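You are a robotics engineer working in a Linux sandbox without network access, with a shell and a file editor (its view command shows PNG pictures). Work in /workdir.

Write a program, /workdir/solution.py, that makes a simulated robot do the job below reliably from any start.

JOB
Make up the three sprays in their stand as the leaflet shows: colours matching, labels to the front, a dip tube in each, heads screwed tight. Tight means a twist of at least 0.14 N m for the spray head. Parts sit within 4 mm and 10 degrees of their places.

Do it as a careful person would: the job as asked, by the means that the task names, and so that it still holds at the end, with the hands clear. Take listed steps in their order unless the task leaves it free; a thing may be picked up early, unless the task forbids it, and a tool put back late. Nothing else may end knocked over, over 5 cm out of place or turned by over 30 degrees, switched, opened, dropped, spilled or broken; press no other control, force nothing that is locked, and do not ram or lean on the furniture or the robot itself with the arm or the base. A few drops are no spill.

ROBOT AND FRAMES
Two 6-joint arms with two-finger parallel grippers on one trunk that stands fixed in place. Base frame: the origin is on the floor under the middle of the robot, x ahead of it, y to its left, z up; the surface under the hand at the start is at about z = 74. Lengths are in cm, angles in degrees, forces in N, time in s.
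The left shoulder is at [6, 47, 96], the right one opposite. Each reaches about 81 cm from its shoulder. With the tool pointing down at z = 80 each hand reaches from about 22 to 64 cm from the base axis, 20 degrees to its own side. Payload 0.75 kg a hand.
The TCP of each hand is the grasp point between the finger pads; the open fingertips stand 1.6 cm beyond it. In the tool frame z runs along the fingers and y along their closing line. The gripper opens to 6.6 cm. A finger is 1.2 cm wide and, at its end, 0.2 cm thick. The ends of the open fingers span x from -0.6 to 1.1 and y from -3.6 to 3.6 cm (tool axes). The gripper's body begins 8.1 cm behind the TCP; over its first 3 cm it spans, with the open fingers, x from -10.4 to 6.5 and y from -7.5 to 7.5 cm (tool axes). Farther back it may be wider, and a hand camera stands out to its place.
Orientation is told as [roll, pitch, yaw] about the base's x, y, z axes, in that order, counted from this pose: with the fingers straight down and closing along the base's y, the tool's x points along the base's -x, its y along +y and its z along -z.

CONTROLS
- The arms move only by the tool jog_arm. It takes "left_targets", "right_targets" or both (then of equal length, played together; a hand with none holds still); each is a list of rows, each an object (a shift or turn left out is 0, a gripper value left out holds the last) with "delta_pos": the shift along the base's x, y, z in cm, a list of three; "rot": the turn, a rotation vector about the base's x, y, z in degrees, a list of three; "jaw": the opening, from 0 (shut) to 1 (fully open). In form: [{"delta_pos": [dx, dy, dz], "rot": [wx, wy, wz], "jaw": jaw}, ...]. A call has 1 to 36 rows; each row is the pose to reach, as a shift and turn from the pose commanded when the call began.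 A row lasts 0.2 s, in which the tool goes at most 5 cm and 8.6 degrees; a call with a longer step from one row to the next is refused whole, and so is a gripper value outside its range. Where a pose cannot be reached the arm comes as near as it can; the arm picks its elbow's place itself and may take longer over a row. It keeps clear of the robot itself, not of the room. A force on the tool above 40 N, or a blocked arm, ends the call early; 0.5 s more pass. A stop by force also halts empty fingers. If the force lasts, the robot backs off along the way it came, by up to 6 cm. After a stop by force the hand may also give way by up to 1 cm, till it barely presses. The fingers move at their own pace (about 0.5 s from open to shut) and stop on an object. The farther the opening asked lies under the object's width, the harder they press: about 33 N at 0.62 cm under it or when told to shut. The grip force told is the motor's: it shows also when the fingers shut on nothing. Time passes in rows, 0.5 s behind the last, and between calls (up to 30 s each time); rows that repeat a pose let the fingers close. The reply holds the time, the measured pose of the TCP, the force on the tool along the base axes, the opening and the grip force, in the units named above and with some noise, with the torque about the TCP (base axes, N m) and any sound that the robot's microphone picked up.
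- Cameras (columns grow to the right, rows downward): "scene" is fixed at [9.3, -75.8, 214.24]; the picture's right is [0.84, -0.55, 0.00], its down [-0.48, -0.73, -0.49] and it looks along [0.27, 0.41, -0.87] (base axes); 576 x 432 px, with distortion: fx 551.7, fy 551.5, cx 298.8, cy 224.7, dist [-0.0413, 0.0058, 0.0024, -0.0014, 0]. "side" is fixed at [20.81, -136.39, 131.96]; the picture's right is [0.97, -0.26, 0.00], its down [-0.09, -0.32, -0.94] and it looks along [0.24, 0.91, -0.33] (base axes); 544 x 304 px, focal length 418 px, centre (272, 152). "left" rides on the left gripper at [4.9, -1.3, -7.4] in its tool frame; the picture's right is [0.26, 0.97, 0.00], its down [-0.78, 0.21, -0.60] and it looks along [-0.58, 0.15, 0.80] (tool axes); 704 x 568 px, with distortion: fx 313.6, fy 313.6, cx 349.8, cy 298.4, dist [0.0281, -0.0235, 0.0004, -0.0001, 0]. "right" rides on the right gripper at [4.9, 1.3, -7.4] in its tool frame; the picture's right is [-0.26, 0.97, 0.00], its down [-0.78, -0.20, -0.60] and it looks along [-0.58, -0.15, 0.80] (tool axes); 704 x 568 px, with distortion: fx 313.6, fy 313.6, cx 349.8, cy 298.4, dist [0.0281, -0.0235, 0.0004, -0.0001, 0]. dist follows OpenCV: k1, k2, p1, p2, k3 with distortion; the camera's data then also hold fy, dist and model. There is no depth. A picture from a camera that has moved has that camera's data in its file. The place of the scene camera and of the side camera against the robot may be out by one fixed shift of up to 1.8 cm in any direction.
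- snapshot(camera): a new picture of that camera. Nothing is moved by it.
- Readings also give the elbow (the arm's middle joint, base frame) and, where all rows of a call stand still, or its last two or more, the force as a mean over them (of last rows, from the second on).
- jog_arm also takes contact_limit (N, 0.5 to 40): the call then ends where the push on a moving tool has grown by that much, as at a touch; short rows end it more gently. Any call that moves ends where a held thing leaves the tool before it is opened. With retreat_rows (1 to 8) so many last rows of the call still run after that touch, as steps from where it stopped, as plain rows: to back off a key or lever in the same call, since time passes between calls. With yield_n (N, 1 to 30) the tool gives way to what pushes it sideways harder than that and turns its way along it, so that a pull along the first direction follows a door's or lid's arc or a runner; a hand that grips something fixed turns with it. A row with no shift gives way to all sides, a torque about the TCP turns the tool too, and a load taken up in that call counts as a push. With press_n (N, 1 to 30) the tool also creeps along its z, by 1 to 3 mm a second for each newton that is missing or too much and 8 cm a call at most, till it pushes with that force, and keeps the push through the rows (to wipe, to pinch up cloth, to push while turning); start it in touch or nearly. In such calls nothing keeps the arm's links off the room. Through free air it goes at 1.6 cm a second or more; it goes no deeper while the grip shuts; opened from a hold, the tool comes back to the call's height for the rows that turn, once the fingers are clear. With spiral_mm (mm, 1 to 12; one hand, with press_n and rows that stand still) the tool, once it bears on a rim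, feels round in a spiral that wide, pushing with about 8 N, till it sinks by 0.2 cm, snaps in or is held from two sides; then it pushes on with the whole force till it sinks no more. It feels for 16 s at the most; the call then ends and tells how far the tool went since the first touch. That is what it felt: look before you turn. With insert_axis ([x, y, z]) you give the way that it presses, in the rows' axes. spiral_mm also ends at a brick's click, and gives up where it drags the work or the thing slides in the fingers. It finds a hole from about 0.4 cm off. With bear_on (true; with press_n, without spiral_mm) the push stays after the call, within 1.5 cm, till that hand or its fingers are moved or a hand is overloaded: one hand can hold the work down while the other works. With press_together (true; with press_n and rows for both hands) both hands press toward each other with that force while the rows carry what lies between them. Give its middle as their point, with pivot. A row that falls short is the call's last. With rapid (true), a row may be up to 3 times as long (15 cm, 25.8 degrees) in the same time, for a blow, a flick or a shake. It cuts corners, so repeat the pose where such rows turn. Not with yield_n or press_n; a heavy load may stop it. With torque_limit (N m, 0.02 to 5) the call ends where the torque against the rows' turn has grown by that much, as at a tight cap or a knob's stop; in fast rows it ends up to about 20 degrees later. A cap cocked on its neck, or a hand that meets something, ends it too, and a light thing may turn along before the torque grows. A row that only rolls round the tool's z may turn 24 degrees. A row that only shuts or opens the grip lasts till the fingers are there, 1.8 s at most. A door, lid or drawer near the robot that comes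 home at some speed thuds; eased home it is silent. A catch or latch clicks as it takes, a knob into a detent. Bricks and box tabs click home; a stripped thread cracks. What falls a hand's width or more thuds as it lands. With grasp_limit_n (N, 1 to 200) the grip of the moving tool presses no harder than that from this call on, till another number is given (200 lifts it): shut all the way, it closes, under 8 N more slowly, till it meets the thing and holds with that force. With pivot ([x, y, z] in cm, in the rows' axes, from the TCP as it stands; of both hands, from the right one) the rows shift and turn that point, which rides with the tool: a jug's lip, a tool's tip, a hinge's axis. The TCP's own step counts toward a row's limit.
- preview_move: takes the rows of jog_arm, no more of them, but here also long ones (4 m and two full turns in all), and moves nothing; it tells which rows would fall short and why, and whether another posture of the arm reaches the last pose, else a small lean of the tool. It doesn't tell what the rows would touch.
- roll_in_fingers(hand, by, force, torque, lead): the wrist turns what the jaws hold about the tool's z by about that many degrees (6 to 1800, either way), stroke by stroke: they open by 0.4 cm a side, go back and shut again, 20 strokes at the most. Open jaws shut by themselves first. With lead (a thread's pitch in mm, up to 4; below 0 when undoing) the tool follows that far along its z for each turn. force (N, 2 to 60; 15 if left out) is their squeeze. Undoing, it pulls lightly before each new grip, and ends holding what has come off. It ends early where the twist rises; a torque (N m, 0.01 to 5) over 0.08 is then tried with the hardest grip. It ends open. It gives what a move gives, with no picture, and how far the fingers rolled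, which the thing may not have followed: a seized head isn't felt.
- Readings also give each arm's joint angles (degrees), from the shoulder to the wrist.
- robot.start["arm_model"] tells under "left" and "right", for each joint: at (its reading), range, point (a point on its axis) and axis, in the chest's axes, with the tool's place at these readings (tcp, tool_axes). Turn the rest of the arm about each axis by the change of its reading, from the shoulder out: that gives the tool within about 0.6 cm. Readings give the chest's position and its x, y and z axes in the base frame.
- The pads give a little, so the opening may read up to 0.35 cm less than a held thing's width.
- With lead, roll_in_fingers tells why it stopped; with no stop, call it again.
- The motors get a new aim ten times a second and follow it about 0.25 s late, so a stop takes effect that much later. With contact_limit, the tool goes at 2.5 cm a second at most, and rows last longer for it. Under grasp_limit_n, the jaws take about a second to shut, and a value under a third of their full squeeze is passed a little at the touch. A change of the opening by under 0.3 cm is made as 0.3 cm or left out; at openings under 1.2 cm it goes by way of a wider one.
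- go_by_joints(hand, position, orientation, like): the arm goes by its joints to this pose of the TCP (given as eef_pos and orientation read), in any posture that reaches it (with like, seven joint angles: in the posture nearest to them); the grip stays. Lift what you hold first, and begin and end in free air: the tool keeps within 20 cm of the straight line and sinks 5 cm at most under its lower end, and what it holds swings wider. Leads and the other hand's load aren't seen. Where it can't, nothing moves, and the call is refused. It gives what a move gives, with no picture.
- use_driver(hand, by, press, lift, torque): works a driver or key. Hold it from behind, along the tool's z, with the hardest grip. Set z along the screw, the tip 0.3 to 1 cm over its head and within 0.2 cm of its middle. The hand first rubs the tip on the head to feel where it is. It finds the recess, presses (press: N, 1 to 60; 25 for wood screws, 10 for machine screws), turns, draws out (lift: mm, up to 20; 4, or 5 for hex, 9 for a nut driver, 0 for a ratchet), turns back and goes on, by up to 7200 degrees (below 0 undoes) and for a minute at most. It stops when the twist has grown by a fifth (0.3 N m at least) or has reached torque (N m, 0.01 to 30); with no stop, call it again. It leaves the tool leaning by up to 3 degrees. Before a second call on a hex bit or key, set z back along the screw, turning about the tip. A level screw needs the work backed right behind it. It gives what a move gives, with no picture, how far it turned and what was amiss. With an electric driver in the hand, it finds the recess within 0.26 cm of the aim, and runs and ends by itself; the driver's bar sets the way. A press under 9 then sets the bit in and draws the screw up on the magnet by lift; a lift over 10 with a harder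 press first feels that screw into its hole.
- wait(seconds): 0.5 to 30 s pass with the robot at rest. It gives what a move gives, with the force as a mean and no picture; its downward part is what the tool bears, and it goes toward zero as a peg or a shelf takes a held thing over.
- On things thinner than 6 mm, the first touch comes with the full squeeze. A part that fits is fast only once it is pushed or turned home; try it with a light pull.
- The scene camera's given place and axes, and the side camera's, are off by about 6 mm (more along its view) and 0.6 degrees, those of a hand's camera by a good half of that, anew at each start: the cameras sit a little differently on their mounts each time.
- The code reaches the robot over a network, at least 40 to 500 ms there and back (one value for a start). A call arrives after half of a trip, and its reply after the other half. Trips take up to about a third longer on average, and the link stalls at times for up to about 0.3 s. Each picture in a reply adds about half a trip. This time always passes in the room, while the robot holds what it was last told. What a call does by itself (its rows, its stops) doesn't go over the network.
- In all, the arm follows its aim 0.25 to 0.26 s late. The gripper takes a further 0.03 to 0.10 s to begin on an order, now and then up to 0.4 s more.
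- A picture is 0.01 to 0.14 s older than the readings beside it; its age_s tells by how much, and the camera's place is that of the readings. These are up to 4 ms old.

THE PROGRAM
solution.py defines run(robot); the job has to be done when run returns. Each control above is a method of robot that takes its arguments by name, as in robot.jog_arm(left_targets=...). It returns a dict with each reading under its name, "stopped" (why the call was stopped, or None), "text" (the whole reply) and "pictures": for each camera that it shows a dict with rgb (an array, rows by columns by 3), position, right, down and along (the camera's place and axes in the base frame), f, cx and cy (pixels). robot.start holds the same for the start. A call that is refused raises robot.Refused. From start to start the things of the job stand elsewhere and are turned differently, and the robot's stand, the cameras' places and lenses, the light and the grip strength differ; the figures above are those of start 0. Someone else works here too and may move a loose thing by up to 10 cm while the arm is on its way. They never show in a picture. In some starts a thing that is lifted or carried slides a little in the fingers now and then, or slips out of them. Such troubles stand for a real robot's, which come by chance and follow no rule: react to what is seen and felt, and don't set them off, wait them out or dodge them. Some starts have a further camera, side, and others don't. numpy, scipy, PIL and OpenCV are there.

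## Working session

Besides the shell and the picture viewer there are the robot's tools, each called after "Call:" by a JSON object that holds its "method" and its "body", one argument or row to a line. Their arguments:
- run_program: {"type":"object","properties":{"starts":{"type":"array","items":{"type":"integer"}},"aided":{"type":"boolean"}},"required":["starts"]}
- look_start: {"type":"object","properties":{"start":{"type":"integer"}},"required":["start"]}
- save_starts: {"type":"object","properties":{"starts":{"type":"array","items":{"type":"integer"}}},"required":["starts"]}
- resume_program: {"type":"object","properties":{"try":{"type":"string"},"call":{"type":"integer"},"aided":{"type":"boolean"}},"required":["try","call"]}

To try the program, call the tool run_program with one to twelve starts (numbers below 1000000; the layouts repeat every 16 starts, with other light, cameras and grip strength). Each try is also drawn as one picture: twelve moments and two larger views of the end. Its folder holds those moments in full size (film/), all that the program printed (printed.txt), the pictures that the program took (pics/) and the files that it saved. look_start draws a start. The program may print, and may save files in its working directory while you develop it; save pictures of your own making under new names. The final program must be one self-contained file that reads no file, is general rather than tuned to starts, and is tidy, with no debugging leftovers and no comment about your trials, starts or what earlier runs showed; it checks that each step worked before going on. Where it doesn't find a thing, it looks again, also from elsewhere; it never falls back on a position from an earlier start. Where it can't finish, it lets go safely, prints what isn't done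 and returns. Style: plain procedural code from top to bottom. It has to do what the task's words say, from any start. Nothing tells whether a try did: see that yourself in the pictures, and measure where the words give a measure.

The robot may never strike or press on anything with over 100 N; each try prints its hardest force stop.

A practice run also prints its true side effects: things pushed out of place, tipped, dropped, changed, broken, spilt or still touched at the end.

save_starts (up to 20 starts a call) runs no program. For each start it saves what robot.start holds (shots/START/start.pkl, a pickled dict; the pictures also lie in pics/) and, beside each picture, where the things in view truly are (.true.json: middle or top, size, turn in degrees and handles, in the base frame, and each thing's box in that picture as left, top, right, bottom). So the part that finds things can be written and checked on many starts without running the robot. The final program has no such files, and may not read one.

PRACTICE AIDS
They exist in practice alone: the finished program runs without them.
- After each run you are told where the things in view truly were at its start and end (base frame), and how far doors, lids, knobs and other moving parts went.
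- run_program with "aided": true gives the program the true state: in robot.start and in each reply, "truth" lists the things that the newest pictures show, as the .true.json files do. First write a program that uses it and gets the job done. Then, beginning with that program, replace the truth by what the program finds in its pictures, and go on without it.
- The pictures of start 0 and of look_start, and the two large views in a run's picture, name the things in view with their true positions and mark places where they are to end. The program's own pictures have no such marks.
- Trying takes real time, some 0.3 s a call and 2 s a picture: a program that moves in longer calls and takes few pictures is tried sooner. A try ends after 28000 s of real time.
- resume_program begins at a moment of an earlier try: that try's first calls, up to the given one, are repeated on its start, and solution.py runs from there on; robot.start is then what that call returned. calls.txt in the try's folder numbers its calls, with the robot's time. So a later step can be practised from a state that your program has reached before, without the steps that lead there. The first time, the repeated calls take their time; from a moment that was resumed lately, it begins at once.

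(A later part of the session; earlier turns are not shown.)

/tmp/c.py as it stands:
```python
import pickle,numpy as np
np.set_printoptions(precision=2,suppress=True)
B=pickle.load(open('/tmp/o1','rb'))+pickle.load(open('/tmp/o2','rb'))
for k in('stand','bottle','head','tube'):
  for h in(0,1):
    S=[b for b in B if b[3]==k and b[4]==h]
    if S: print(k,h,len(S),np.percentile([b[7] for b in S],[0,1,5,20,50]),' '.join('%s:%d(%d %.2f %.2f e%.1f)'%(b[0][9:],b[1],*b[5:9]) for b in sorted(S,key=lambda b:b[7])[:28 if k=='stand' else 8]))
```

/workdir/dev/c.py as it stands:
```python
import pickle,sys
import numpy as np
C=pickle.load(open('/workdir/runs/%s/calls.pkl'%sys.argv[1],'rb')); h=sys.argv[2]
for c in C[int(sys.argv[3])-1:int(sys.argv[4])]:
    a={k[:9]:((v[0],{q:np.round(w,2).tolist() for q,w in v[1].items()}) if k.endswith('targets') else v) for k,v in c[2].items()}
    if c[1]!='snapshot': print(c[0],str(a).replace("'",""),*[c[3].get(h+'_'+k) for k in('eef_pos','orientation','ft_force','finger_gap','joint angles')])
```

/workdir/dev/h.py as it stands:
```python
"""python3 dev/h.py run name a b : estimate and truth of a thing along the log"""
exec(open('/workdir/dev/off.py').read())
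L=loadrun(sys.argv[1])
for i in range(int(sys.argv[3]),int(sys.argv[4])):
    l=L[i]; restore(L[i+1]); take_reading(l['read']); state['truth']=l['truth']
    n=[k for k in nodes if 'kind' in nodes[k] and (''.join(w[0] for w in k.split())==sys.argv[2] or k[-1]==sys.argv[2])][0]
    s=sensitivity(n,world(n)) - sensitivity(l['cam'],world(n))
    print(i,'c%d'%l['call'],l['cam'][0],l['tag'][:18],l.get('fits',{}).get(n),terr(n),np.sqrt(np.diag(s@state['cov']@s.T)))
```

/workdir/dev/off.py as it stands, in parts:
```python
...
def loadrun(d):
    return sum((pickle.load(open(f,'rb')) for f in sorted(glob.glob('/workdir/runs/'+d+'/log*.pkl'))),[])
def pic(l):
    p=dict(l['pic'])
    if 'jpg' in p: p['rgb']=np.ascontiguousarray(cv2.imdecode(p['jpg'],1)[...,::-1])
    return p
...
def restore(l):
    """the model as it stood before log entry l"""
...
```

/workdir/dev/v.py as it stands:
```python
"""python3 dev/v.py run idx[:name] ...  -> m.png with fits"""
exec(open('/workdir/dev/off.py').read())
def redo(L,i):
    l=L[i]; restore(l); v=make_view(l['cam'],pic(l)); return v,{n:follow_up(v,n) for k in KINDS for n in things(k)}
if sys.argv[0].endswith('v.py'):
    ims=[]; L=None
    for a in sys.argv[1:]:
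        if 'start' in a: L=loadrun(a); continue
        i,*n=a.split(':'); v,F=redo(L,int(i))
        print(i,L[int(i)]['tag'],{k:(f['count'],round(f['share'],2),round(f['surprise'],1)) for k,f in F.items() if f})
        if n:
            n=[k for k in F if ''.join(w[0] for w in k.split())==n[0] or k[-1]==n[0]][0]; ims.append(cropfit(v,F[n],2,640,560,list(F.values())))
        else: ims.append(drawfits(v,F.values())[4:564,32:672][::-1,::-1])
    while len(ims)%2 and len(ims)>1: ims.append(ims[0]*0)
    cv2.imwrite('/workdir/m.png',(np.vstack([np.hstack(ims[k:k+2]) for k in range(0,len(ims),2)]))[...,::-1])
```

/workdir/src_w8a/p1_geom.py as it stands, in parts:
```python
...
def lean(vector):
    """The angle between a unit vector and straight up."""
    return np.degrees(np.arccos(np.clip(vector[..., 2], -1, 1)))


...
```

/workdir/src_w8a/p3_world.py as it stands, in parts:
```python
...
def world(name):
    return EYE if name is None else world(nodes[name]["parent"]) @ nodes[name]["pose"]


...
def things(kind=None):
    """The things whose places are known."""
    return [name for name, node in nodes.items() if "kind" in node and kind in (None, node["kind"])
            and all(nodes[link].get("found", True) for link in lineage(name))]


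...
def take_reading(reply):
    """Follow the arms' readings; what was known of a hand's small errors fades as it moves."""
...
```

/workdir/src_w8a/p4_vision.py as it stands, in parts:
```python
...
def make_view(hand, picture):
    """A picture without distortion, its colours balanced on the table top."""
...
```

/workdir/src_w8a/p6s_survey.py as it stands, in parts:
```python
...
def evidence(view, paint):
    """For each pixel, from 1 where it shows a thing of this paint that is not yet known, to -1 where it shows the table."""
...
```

```bash
cd /workdir && python3 dev/v.py 022_start102 8 9 10 022_start100 13 14 022_start105 9; python3 dev/h.py 022_start102 'blue bottle' 7 11;  python3 dev/h.py 022_start100 'stand' 11 15; sed -n 1,14p runs/022_start105/notes.txt | cut -c1-200; python3 dev/h.py 022_start105 'blue bottle' 7 14
```

```text
8 aim<grasp<pick<draw_stand_closer {'stand': (322, np.float64(0.82), 1.1), 'blue bottle': (129, np.float64(0.75), 1.7), 'green bottle': (39, np.float64(0.74), 0.3), 'pink bottle': (100, np.float64(0.98), 0.6), 'dip tube 1': (58, np.float64(0.95), 0.7), 'dip tube 2': (67, np.float64(0.78), 0.2), 'dip tube 3': (48, np.float64(0.93), 0.6)}
9 aim<grasp<pick<draw_stand_closer {'stand': (301, np.float64(0.68), 1.1), 'blue bottle': (129, np.float64(0.68), 1.2), 'green bottle': (30, np.float64(0.6), 0.4), 'pink bottle': (80, np.float64(1.0), 0.6), 'dip tube 1': (40, np.float64(0.92), 0.1), 'dip tube 2': (47, np.float64(0.87), 0.1), 'dip tube 3': (35, np.float64(0.91), 0.1)}
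10 aim<grasp<pick<draw_stand_closer {'stand': (282, np.float64(0.78), 0.6), 'blue bottle': (153, np.float64(0.64), 0.8), 'green bottle': (34, np.float64(0.71), 0.1), 'pink bottle': (81, np.float64(0.95), 0.2), 'dip tube 1': (58, np.float64(0.84), 0.3), 'dip tube 2': (70, np.float64(0.63), 0.6), 'dip tube 3': (48, np.float64(0.84), 0.1)}
13 pull<draw_stand_closer {'stand': (241, np.float64(0.8), 0.7), 'blue bottle': (87, np.float64(0.9), 0.7), 'green bottle': (47, np.float64(0.96), 0.1), 'pink bottle': (26, np.float64(1.0), 0.3), 'dip tube 1': (30, np.float64(0.98), 0.5), 'dip tube 2': (9, np.float64(1.0), 0.1), 'dip tube 3': (45, np.float64(1.0), 0.3)}
14 aim<grasp<pull<draw_stand_closer {'stand': (348, np.float64(0.71), 0.2), 'blue bottle': (74, np.float64(1.0), 0.8)}
9 aim<grasp<pull<draw_stand_closer {'stand': (223, np.float64(0.78), 0.8), 'blue bottle': (13, np.float64(0.92), 0.2), 'pink bottle': (53, np.float64(0.91), 0.6)}
c27 t34 pull right 2 5 [ 42.99 -25.02] to [ 39.39 -19.43] yaw 138 cost 36.1 left 8.0 tilt 0
   #8 c30 r aim<grasp<pull<draw_stand_closer: s(223 0.78 0.8) bb(15 0.87 0.5) pb(46 0.92 1.0)
   #9 c33 r aim<grasp<pull<draw_stand_closer: s(223 0.78 0.8) bb(12 0.92 0.2) pb(53 0.90 0.6)
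   #10 c36 r aim<grasp<pull<draw_stand_closer: s(226 0.74 2.1) pb(38 0.99 0.2)
c38 t79 pulled [-0.85  1.27  0.  ] [0.1, -14.6, 0.2] 4.98 None
c39 t81 pulled [ 0.18 -0.68  0.  ] [-0.8, -9.7, -12.8] 4.94 None
   #11 c45 r pull<draw_stand_closer: s(262 0.77 0.9) bb(55 0.87 0.6) pb(67 0.97 0.2)
c45 t87 carry blue bottle right bottle to stand [-11.2   0. ] cost 1.1 tilt -15
   #12 c48 r aim<grasp<pick: s(17 1.00 0.5) bb(89 0.87 0.4) gb(53 0.95 0.4) pb(40 1.00 0.9) dt1(60 0.98 0.4) dt2(65 1.00 0.6) dt3(62 0.98 0.3)
   #13 c52 r aim<grasp<pick: bb(120 0.77 1.0) gb(35 1.00 0.7) pb(40 0.95 0.4) dt1(74 0.95 0.5) dt2(69 0.99 0.3) dt3(74 1.00 0.4)
c54 t112 STOP stopped in row 4 (right hand): the held thing left the tool; the commanded pose is now the measured one
c54 t114 TROUBLE the blue bottle did not come up with the hand
Traceback (most recent call last):
  File "solution.py", line 1883, in workTraceback (most recent call last):
  File "/workdir/dev/h.py", line 6, in <module>
    n=[k for k in nodes if 'kind' in nodes[k] and (''.join(w[0] for w in k.split())==sys.argv[2] or k[-1]==sys.argv[2])][0]
      ~~~~~~~~~~~~~~~~~~~~~~~~~~~~~~~~~~~~~~~~~~~~~~~~~~~~~~~~~~~~~~~~~~~~~~~~~~~~~~~~~~~~~~~~~~~~~~~~~~~~~~~~~~~~~~~~~~^^^
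IndexError: list index out of range
Traceback (most recent call last):
  File "/workdir/dev/h.py", line 6, in <module>
    n=[k for k in nodes if 'kind' in nodes[k] and (''.join(w[0] for w in k.split())==sys.argv[2] or k[-1]==sys.argv[2])][0]
      ~~~~~~~~~~~~~~~~~~~~~~~~~~~~~~~~~~~~~~~~~~~~~~~~~~~~~~~~~~~~~~~~~~~~~~~~~~~~~~~~~~~~~~~~~~~~~~~~~~~~~~~~~~~~~~~~~~^^^
IndexError: list index out of range
Traceback (most recent call last):
  File "/workdir/dev/h.py", line 6, in <module>
    n=[k for k in nodes if 'kind' in nodes[k] and (''.join(w[0] for w in k.split())==sys.argv[2] or k[-1]==sys.argv[2])][0]
      ~~~~~~~~~~~~~~~~~~~~~~~~~~~~~~~~~~~~~~~~~~~~~~~~~~~~~~~~~~~~~~~~~~~~~~~~~~~~~~~~~~~~~~~~~~~~~~~~~~~~~~~~~~~~~~~~~~^^^
IndexError: list index out of range
```

View /workdir/m.png

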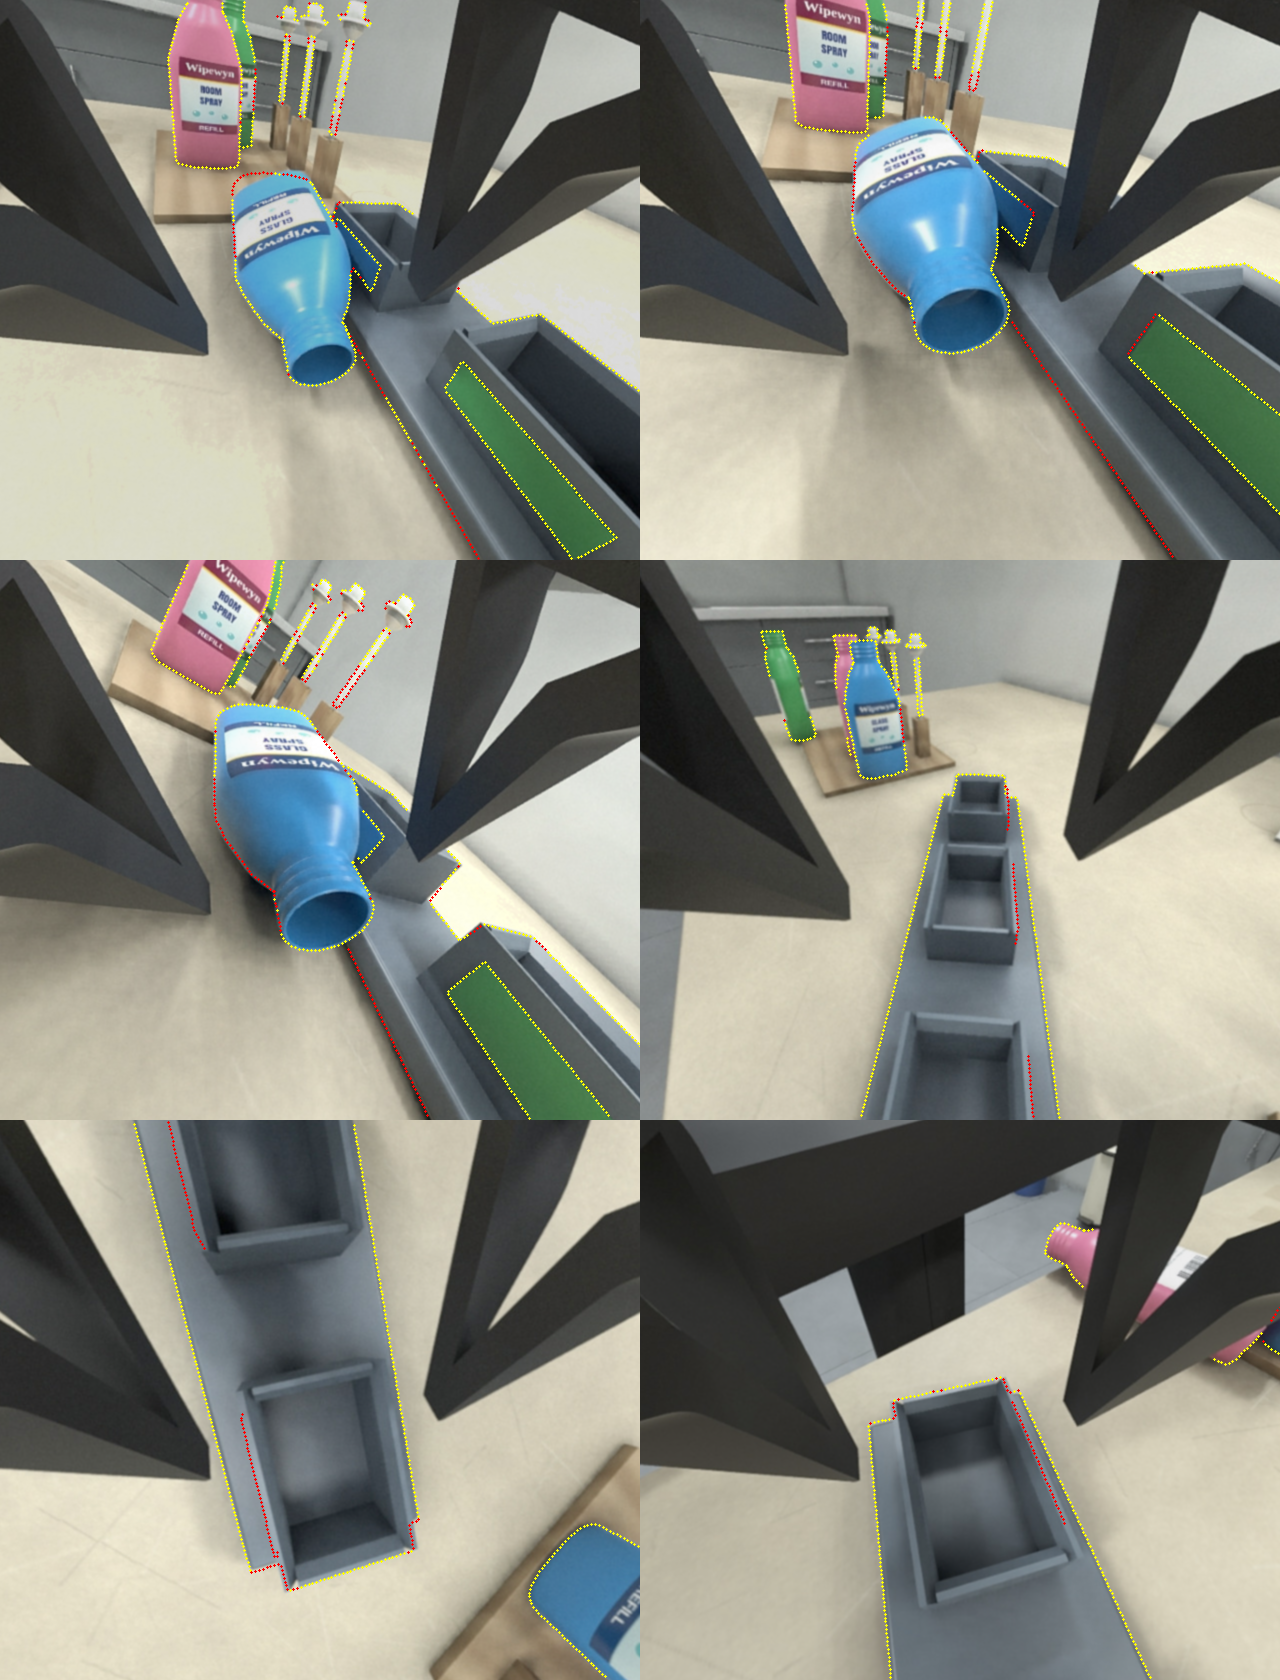

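```bash
cd /workdir && sed -n 52,70p runs/022_start105/notes.txt | cut -c1-200; python3 dev/c.py 022_start105 right 170 176; echo; grep -n -B22 "TROUBLE the blue head" runs/022_start104/notes.txt | cut -c1-200; python3 dev/v.py 022_start107 0 1 2 3
```

```text
   #41 c149 l is_in_line<lower<place<draw_stand_closer: s(193 0.73 0.4) pb(259 0.56 1.3) gh(52 0.94 0.4) ph(28 0.96 0.2)
c149 t260 lowered pink bottle [ 1.44 -0.01 -0.54 -0.14 -0.03 -0.07] True
        true [34.2, 16.0, 75.9] y180.0 t90 z[73.9, 77.9] | est-true [-0.06  0.03 -0.21] y-0.0 t91.4
   #42 c154 l place<draw_stand_closer: s(178 0.80 0.4) pb(208 0.95 0.5) gh(53 0.92 0.3) ph(32 0.94 0.0)
c154 t266 placed pink bottle [ 0.04 -0.02 -0.16 -0.24 -0.   -0.14]
        true [34.3, 15.9, 75.9] y-180.0 t90 z[73.8, 77.9] | est-true [-0.05  0.06 -0.02] y-0.0 t90.0
c154 t266 pull right 1 6 [ 39.7  -19.42] to [39.7  -9.42] yaw 137 cost 5.6 left 0.0 tilt 8
   #43 c158 r aim<grasp<pull<draw_stand_closer: s(313 0.75 0.9) pb(31 0.94 0.3)
   #44 c162 r aim<grasp<pull<draw_stand_closer: s(320 0.74 0.8) pb(26 1.00 0.7)
   #45 c167 r aim<grasp<pull<draw_stand_closer: s(299 0.61 1.4)
   #46 c170 r aim<grasp<pull<draw_stand_closer: s(288 0.69 0.8)
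c172 t285 STOP stopped in row 7 (right hand): the force on the tool passed its limit at 40 N (the readings are from after the stop); the commanded pose is now the me
c172 t287 pulled [-0.36  8.89  0.  ] [7.8, 8.6, 2.6] 5.0 stopped in row 7 (right hand): the force on the tool passed its limit at 40 N (the readings are from after the stop); the commanded pose is now
   #47 c178 r pull<draw_stand_closer: s(231 0.94 0.5) bb(54 0.71 0.4) gb(50 0.87 0.3) pb(38 0.74 0.3) dt1(23 1.00 0.0) dt2(58 0.98 0.4) dt3(38 0.99 0.0)
c178 t294 pull right 2 6 [ 40.25 -18.43] to [ 37.75 -10.43] yaw 120 cost 4.3 left 0.0 tilt 8
   #48 c181 r aim<grasp<pull<draw_stand_closer: s(202 0.87 0.8)
   #49 c184 r aim<grasp<pull<draw_stand_closer: s(221 0.77 2.1)
   #50 c188 r aim<grasp<pull<draw_stand_closer: s(224 0.58 0.8)
c190 t310 pulled [-1.53  1.82  0.  ] [-3.9, -27.5, 6.9] 4.96 None
171 {right_tar: (3, {jaw: 0.0}), grasp_lim: 200} [39.68, -18.58, 77.73] [0.9, 9.4, 144.8] [-11.4, -11.1, 5.2] 4.92 [44.4, 33.6, 0.0, 98.9, -12.9, 47.4, -91.5]
172 {right_tar: (18, {delta_pos: [-0.41, 10.26, 0.13], rot: [0.25, -0.38, -0.42]})} [40.06, -17.48, 77.24] [3.9, 10.2, 144.1] [7.8, 8.6, 2.6] 5.0 [45.6, 37.2, 0.0, 93.2, -13.5, 52.7, -89.7]
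173 {right_tar: (1, {delta_pos: [0.03, 0.03, 0.11], rot: [0.1, -0.1, 0.0]})} [40.05, -17.47, 77.24] [3.8, 10.4, 144.1] [7.3, 8.4, 0.8] 4.98 [45.7, 37.2, 0.0, 93.2, -13.7, 52.7, -89.5]
174 {right_tar: (3, {jaw: 1.0}), grasp_lim: 200} [40.05, -17.6, 77.14] [3.9, 10.3, 144.1] [5.6, 6.6, -2.4] 6.57 [45.6, 37.2, 0.0, 93.5, -13.7, 52.5, -89.6]
175 {right_tar: (3, {delta_pos: [0.12, 1.29, 6.03], rot: [1.88, -1.99, 0.12]})} [39.94, -16.76, 82.09] [2.6, 10.7, 144.2] [-1.5, -2.1, -6.8] 6.57 [46.5, 31.6, 0.0, 92.3, -13.0, 57.9, -90.4]
176 {right_tar: (9, {delta_pos: [-3.7, -2.98, 5.72], rot: [13.81, -11.25, -62.72]})} [36.75, -19.11, 88.69] [-14.1, 4.5, 78.9] [9.1, 9.1, -1.9] 6.57 [49.1, 16.4, 0.0, 103.8, -17.1, 57.8, -21.5]

252-c654 t970 carry blue head right head to blue bottle [0. 0.] cost 0.0 tilt 0
253-   #167 c657 r aim<grasp<pick: bh(154 0.98 0.8)
254-   #168 c660 r aim<grasp<pick: bh(210 0.76 0.9)
255-   #169 c664 r pick: bh(183 0.82 0.3)
256-   #170 c667 r lower<place: s(64 1.00 0.3) bb(12 0.67 0.1) bh(173 0.85 3.3) gh(68 0.91 0.5) ph(69 0.72 0.4)
257-   #171 c670 l aim<lower<place: s(93 0.97 0.3) bb(61 0.77 0.6) gb(25 1.00 0.4) pb(17 0.94 0.2) bh(119 0.90 1.4) gh(86 0.86 0.8) ph(61 0.97 0.2) dt3(19 0.81 0.3)
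258-   #172 c672 r aim<lower<place: s(66 0.98 0.2) bh(171 0.87 2.1) gh(71 0.86 0.3) ph(65 0.78 0.3)
259-   #173 c675 l aim<lower<place: s(93 0.96 0.6) bb(62 0.77 0.9) gb(24 1.00 0.6) pb(17 0.94 0.7) bh(126 0.74 1.3) gh(85 0.87 0.5) ph(62 0.95 0.8) dt3(19 0.81 0.3)
260-   #174 c677 r aim<lower<place: s(56 0.95 0.3) bh(175 0.82 0.5) gh(70 0.90 0.4) ph(72 0.83 0.2)
261-   #175 c680 l aim<lower<place: s(94 0.95 0.5) bb(59 0.79 0.6) gb(24 1.00 0.4) pb(17 0.94 0.4) bh(108 0.75 1.0) gh(86 0.86 0.4) ph(62 0.95 0.6)
262-   #176 c682 r aim<lower<place: s(57 0.96 0.6) bh(172 0.85 0.5) gh(85 0.83 0.3) ph(73 0.75 0.3)
263-c683 t1010 RETRY blue head 1.060914200312709 2.18
264-   #177 c687 l aim<lower<place: s(106 0.94 0.5) bb(61 0.79 0.4) gb(22 0.73 0.3) pb(20 1.00 0.1) bh(118 0.86 1.1) gh(102 0.87 0.7) ph(60 0.86 0.3) dt3(16 0.86 0.2)
265-   #178 c689 r aim<lower<place: s(56 0.98 0.9) bh(172 0.79 1.4) gh(78 0.86 0.8) ph(70 0.85 0.3)
266-   #179 c694 l aim<lower<place: s(106 0.95 0.5) bb(59 0.80 0.3) gb(21 0.71 0.3) pb(20 1.00 0.0) bh(108 0.82 0.9) gh(102 0.88 0.4) ph(59 0.81 0.3)
267-   #180 c696 r aim<lower<place: s(59 1.00 0.7) bh(175 0.73 0.3) gh(78 0.89 0.2) ph(68 0.73 0.4)
268-c697 t1025 RETRY blue head 1.027722623526273 2.18
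269-   #181 c701 l aim<lower<place: s(94 0.98 0.2) bb(60 0.78 0.5) gb(20 0.95 0.1) bh(121 0.90 1.1) gh(83 0.87 0.4) ph(76 0.91 0.5) dt3(16 0.86 0.1)
270-   #182 c703 r aim<lower<place: s(49 0.98 0.6) bh(174 0.84 1.3) gh(67 0.93 0.4) ph(71 0.85 0.4)
271-   #183 c706 l aim<lower<place: s(95 0.97 0.4) bb(59 0.79 0.2) gb(20 0.95 0.1) bh(109 0.77 1.1) gh(83 0.88 0.3) ph(76 0.91 0.3)
272-   #184 c708 r aim<lower<place: s(56 0.98 1.0) bh(173 0.84 0.4) gh(84 0.88 0.7) ph(72 0.81 0.3)
273-c709 t1038 RETRY blue head 1.0001930936716121 2.18
274:c710 t1039 TROUBLE the blue head did not go into its seat
0 survey {}
1 survey {}
2 survey {}
3 survey {}
```

View /workdir/m.png

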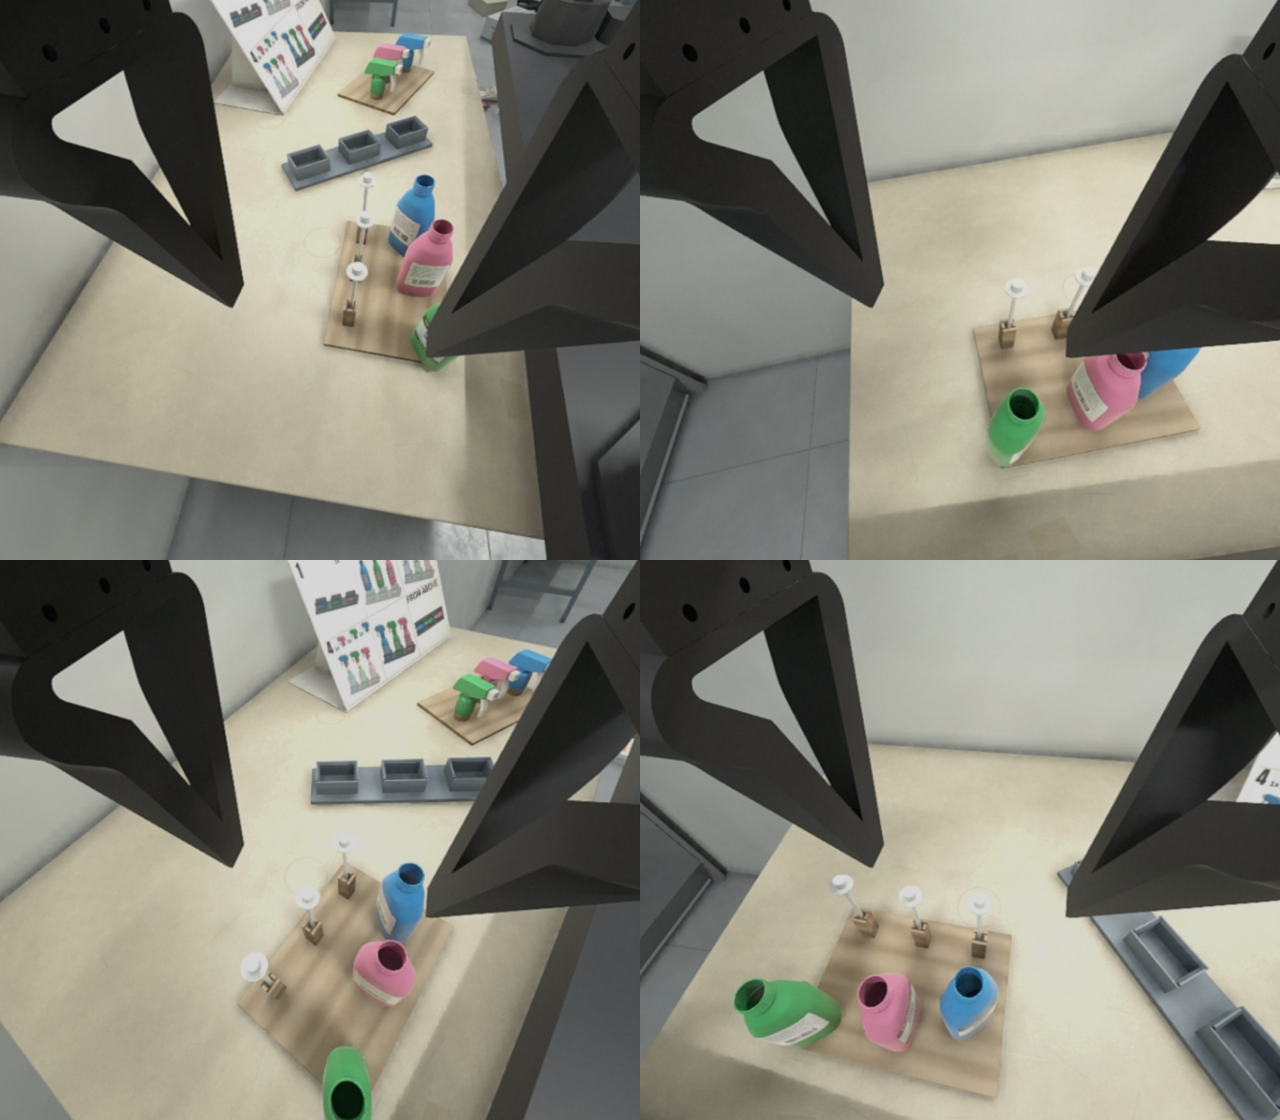

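```bash
cd /workdir && cat dev/sv.py; cat > dev/_t.py <<'E'
exec(open('/workdir/dev/off.py').read())
L=loadrun('022_start107')
restore(L[8])
for n in things('tube'): print(n,world(n)[:3,3],lean(world(n)[:3,2]))
ims=[]
for i in (0,2,3,7):
    take_reading(L[i]['read']); v=make_view(L[i]['cam'],pic(L[i]))
    e=evidence(v,'white'); ims.append(np.uint8(127+127*e)[::-1,::-1])
cv2.imwrite('m2.png',np.vstack([np.hstack(ims[:2]),np.hstack(ims[2:])]))
E
python3 dev/_t.py; python3 dev/v.py 022_start104 169:bh 170:bh 175:bh 176:bh 183:bh 184:bh; python3 dev/h.py 022_start104 bh 168 186;python3 dev/h.py 022_start104 bb 168 186
```

```text
"""first surveys of logged runs against the truth"""
exec(open('/workdir/dev/off.py').read())
sys.argv[0]='x'; exec(open('/workdir/dev/rp.py').read().split('\n',2)[2])
for a in sys.argv[1:]:
    L=loadrun(a); L=[l for l in L if l['cam'] in HANDS]; beginlog(L); V=[]; T=[]
    for l in L[:8]:
        take_reading(l['read']); v=make_view(l['cam'],pic(l)); V.append(v); T+=l['truth'] or []
        if nodes[l['cam']].get('sightings',0)<3: r=track(v,l['cam']); nodes[l['cam']]['sightings']=nodes[l['cam']].get('sightings',0)+1
    addall(); t0=time.time(); take_stock(V); state['truth']=T
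    E={n:cerr(n,T) for n in things()}
    print(a,len(things()),'%.0fs'%(time.time()-t0),' '.join('%s%s%s'%(n.split()[-1][0],'??' if e is None else '%.1f'%norm(e),'' if 'tube' in n or is_lying(n) else '/%.0f'%float(terr(n).split()[-2][1:])) for n,e in E.items()))
dip tube 1 [40.86 31.37 74.8 ] 0.8578510107060008
dip tube 2 [41.27 23.78 74.8 ] 0.43631181597274055
169 pick {'blue head': (184, np.float64(0.81), 0.3)}
170 lower<place {'stand': (64, np.float64(1.0), 0.2), 'blue bottle': (12, np.float64(0.58), 0.1), 'blue head': (172, np.float64(0.86), 3.3), 'green head': (68, np.float64(0.91), 0.5), 'pink head': (69, np.float64(0.74), 0.4)}
175 aim<lower<place {'stand': (94, np.float64(0.95), 0.5), 'blue bottle': (59, np.float64(0.79), 0.6), 'green bottle': (24, np.float64(1.0), 0.5), 'pink bottle': (17, np.float64(0.94), 0.5), 'blue head': (108, np.float64(0.79), 1.0), 'green head': (86, np.float64(0.88), 0.4), 'pink head': (62, np.float64(0.97), 0.5)}
176 aim<lower<place {'stand': (57, np.float64(0.96), 0.6), 'blue head': (172, np.float64(0.85), 0.5), 'green head': (85, np.float64(0.87), 0.3), 'pink head': (72, np.float64(0.77), 0.4)}
183 aim<lower<place {'stand': (95, np.float64(0.97), 0.4), 'blue bottle': (59, np.float64(0.78), 0.2), 'green bottle': (20, np.float64(0.95), 0.1), 'blue head': (109, np.float64(0.79), 1.1), 'green head': (83, np.float64(0.87), 0.3), 'pink head': (76, np.float64(0.9), 0.3)}
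184 aim<lower<place {'stand': (55, np.float64(1.0), 1.0), 'blue head': (173, np.float64(0.83), 0.4), 'green head': (84, np.float64(0.87), 0.7), 'pink head': (72, np.float64(0.81), 0.3)}
168 c660 r aim<grasp<pick (210, 0.76, 0.9) true [41.9, -43.6, 79.7] y-16.0 t0 z[76.2, 83.2] | est-true [-0.93 -0.28  0.04] y-0.3 t0.1 [0.57 1.53 0.79 0.21 0.1  0.17]
169 c664 r pick (183, 0.82, 0.3) true [41.8, -43.4, 84.2] y-16.0 t0 z[80.7, 87.7] | est-true [-0.86 -0.3   0.06] y-0.3 t0.2 [0.4  0.61 0.33 0.07 0.05 0.09]
170 c667 r lower<place (173, 0.85, 3.3) true [32.6, 0.4, 94.4] y-42.0 t1 z[90.8, 97.9] | est-true [-0.42 -0.28  0.05] y0.2 t3.6 [1.62 4.05 2.05 0.47 0.21 0.27]
171 c670 l aim<lower<place (119, 0.9, 1.4) true [32.6, 0.4, 94.4] y-42.0 t1 z[90.8, 97.9] | est-true [-0.4  -0.12  0.05] y0.7 t1.0 [0.98 0.43 1.52 0.07 0.13 0.06]
172 c672 r aim<lower<place (171, 0.87, 2.1) true [32.6, 0.4, 94.4] y-42.0 t1 z[90.8, 97.9] | est-true [-0.45 -0.28  0.02] y0.2 t4.0 [0.92 0.63 0.43 0.08 0.1  0.09]
173 c675 l aim<lower<place (126, 0.74, 1.3) true [32.9, 0.8, 94.6] y-43.0 t4 z[90.8, 98.3] | est-true [-0.44 -0.25  0.1 ] y-0.0 t0.7 [0.73 0.4  0.44 0.07 0.1  0.05]
174 c677 r aim<lower<place (175, 0.82, 0.5) true [32.9, 0.8, 94.6] y-43.0 t3 z[90.8, 98.3] | est-true [-0.45 -0.26  0.09] y0.1 t0.6 [0.67 0.44 0.4  0.06 0.08 0.07]
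175 c680 l aim<lower<place (108, 0.75, 1.0) true [32.6, 0.5, 93.5] y-43.0 t3 z[89.9, 97.2] | est-true [-0.42 -0.15  0.18] y0.5 t0.5 [0.65 0.34 0.42 0.06 0.09 0.05]
176 c682 r aim<lower<place (172, 0.85, 0.5) true [32.6, 0.5, 93.5] y-43.0 t3 z[89.9, 97.2] | est-true [-0.43 -0.15  0.17] y0.5 t0.4 [1.47 4.02 2.04 0.46 0.19 0.26]
177 c687 l aim<lower<place (118, 0.86, 1.1) true [32.5, 0.5, 94.3] y-43.0 t3 z[90.6, 97.9] | est-true [-0.41 -0.08  0.06] y-0.0 t1.3 [1.19 0.49 1.79 0.06 0.15 0.06]
178 c689 r aim<lower<place (172, 0.79, 1.4) true [32.5, 0.5, 94.3] y-43.0 t3 z[90.6, 98.0] | est-true [-0.44 -0.16  0.07] y-0.3 t0.8 [0.79 0.49 0.44 0.06 0.09 0.08]
179 c694 l aim<lower<place (108, 0.82, 0.9) true [32.7, 0.7, 93.6] y-43.0 t2 z[90.0, 97.2] | est-true [-0.42 -0.18  0.09] y0.2 t0.2 [0.76 0.36 0.46 0.05 0.1  0.05]
180 c696 r aim<lower<place (175, 0.73, 0.3) true [32.7, 0.7, 93.6] y-43.0 t2 z[90.0, 97.2] | est-true [-0.42 -0.19  0.1 ] y0.2 t0.2 [1.49 4.02 2.04 0.46 0.19 0.26]
181 c701 l aim<lower<place (121, 0.9, 1.1) true [32.7, 0.8, 94.5] y-42.0 t3 z[90.8, 98.2] | est-true [-0.34 -0.07  0.08] y-0.2 t2.7 [1.13 0.45 1.73 0.05 0.14 0.06]
182 c703 r aim<lower<place (174, 0.84, 1.3) true [32.7, 0.8, 94.5] y-42.0 t3 z[90.8, 98.2] | est-true [-0.46 -0.21  0.09] y-0.1 t0.6 [1.03 0.66 0.43 0.08 0.11 0.09]
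183 c706 l aim<lower<place (109, 0.77, 1.1) true [32.6, 0.6, 93.7] y-42.0 t3 z[90.0, 97.4] | est-true [-0.45 -0.18  0.11] y-0.5 t0.6 [0.93 0.41 0.45 0.05 0.12 0.05]
184 c708 r aim<lower<place (173, 0.84, 0.4) true [32.6, 0.6, 93.7] y-42.0 t3 z[90.0, 97.4] | est-true [-0.45 -0.22  0.14] y-0.5 t0.7 [0.7  0.32 0.26 0.04 0.07 0.06]
185 c715 l survey None true [28.2, -47.0, 104.0] y0.0 t0 z[100.5, 107.5] | est-true [-0.9  -0.27  0.22] y0.2 t2.9 [0.82 0.54 0.51 0.54 0.19 0.5 ]
168 c660 r aim<grasp<pick None true [33.3, -0.1, 82.3] y-43.0 t0 z[75.2, 89.4] | est-true [-0.51 -0.07 -0.01] y-3.6 t0.0 [0.32 0.31 0.78 0.18 0.24 0.24]
169 c664 r pick None true [33.3, -0.1, 82.3] y-43.0 t0 z[75.2, 89.4] | est-true [-0.51 -0.07 -0.01] y-3.6 t0.0 [0.35 0.34 0.8  0.2  0.27 0.27]
170 c667 r lower<place (12, 0.67, 0.1) true [33.3, -0.1, 82.3] y-43.0 t0 z[75.2, 89.4] | est-true [-0.51 -0.07 -0.01] y-3.6 t0.0 [0.3  0.26 0.72 0.07 0.09 0.09]
171 c670 l aim<lower<place (61, 0.77, 0.6) true [33.3, -0.1, 82.3] y-43.0 t0 z[75.2, 89.4] | est-true [-0.5  -0.08 -0.01] y-3.6 t0.0 [0.27 0.22 0.7  0.07 0.09 0.06]
172 c672 r aim<lower<place None true [33.3, -0.1, 82.3] y-43.0 t0 z[75.2, 89.4] | est-true [-0.49 -0.08 -0.01] y-3.6 t0.0 [0.28 0.25 0.72 0.08 0.09 0.09]
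173 c675 l aim<lower<place (62, 0.77, 0.9) true [33.3, -0.1, 82.3] y-43.0 t0 z[75.2, 89.4] | est-true [-0.49 -0.08 -0.01] y-3.6 t0.0 [0.25 0.21 0.69 0.06 0.08 0.05]
174 c677 r aim<lower<place None true [33.3, -0.1, 82.3] y-43.0 t0 z[75.2, 89.4] | est-true [-0.49 -0.07 -0.01] y-3.6 t0.0 [0.27 0.23 0.71 0.08 0.09 0.08]
175 c680 l aim<lower<place (59, 0.79, 0.6) true [33.3, -0.1, 82.3] y-43.0 t0 z[75.2, 89.4] | est-true [-0.49 -0.07 -0.01] y-3.6 t0.0 [0.24 0.2  0.69 0.06 0.07 0.05]
176 c682 r aim<lower<place None true [33.3, -0.1, 82.3] y-43.0 t0 z[75.2, 89.4] | est-true [-0.49 -0.07 -0.01] y-3.6 t0.0 [0.26 0.22 0.71 0.08 0.09 0.08]
177 c687 l aim<lower<place (61, 0.79, 0.4) true [33.3, -0.1, 82.3] y-43.0 t0 z[75.2, 89.4] | est-true [-0.49 -0.08 -0.01] y-3.6 t0.0 [0.24 0.21 0.69 0.06 0.08 0.05]
178 c689 r aim<lower<place None true [33.3, -0.1, 82.3] y-43.0 t0 z[75.2, 89.4] | est-true [-0.49 -0.08 -0.01] y-3.6 t0.0 [0.26 0.22 0.71 0.08 0.09 0.08]
179 c694 l aim<lower<place (59, 0.8, 0.3) true [33.3, -0.1, 82.3] y-43.0 t0 z[75.2, 89.4] | est-true [-0.49 -0.08 -0.01] y-3.6 t0.0 [0.23 0.2  0.68 0.06 0.07 0.05]
180 c696 r aim<lower<place None true [33.3, -0.1, 82.3] y-43.0 t0 z[75.2, 89.4] | est-true [-0.49 -0.08 -0.01] y-3.6 t0.0 [0.27 0.22 0.71 0.08 0.09 0.08]
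181 c701 l aim<lower<place (60, 0.78, 0.5) true [33.3, -0.1, 82.3] y-43.0 t0 z[75.2, 89.4] | est-true [-0.49 -0.09 -0.01] y-3.6 t0.0 [0.24 0.22 0.69 0.07 0.08 0.05]
182 c703 r aim<lower<place None true [33.3, -0.1, 82.3] y-43.0 t0 z[75.2, 89.4] | est-true [-0.49 -0.09 -0.01] y-3.6 t0.0 [0.26 0.21 0.7  0.07 0.08 0.08]
183 c706 l aim<lower<place (59, 0.79, 0.2) true [33.3, -0.1, 82.3] y-43.0 t0 z[75.2, 89.4] | est-true [-0.49 -0.09 -0.02] y-3.6 t0.0 [0.23 0.21 0.68 0.06 0.07 0.05]
184 c708 r aim<lower<place None true [33.3, -0.1, 82.3] y-43.0 t0 z[75.2, 89.4] | est-true [-0.48 -0.09 -0.02] y-3.6 t0.0 [0.35 0.33 0.76 0.16 0.16 0.13]
185 c715 l survey None true [33.3, -0.1, 82.3] y-43.0 t0 z[75.2, 89.4] | est-true [-0.48 -0.09 -0.02] y-3.6 t0.0 [0.35 0.34 0.76 0.29 0.26 0.25]
```

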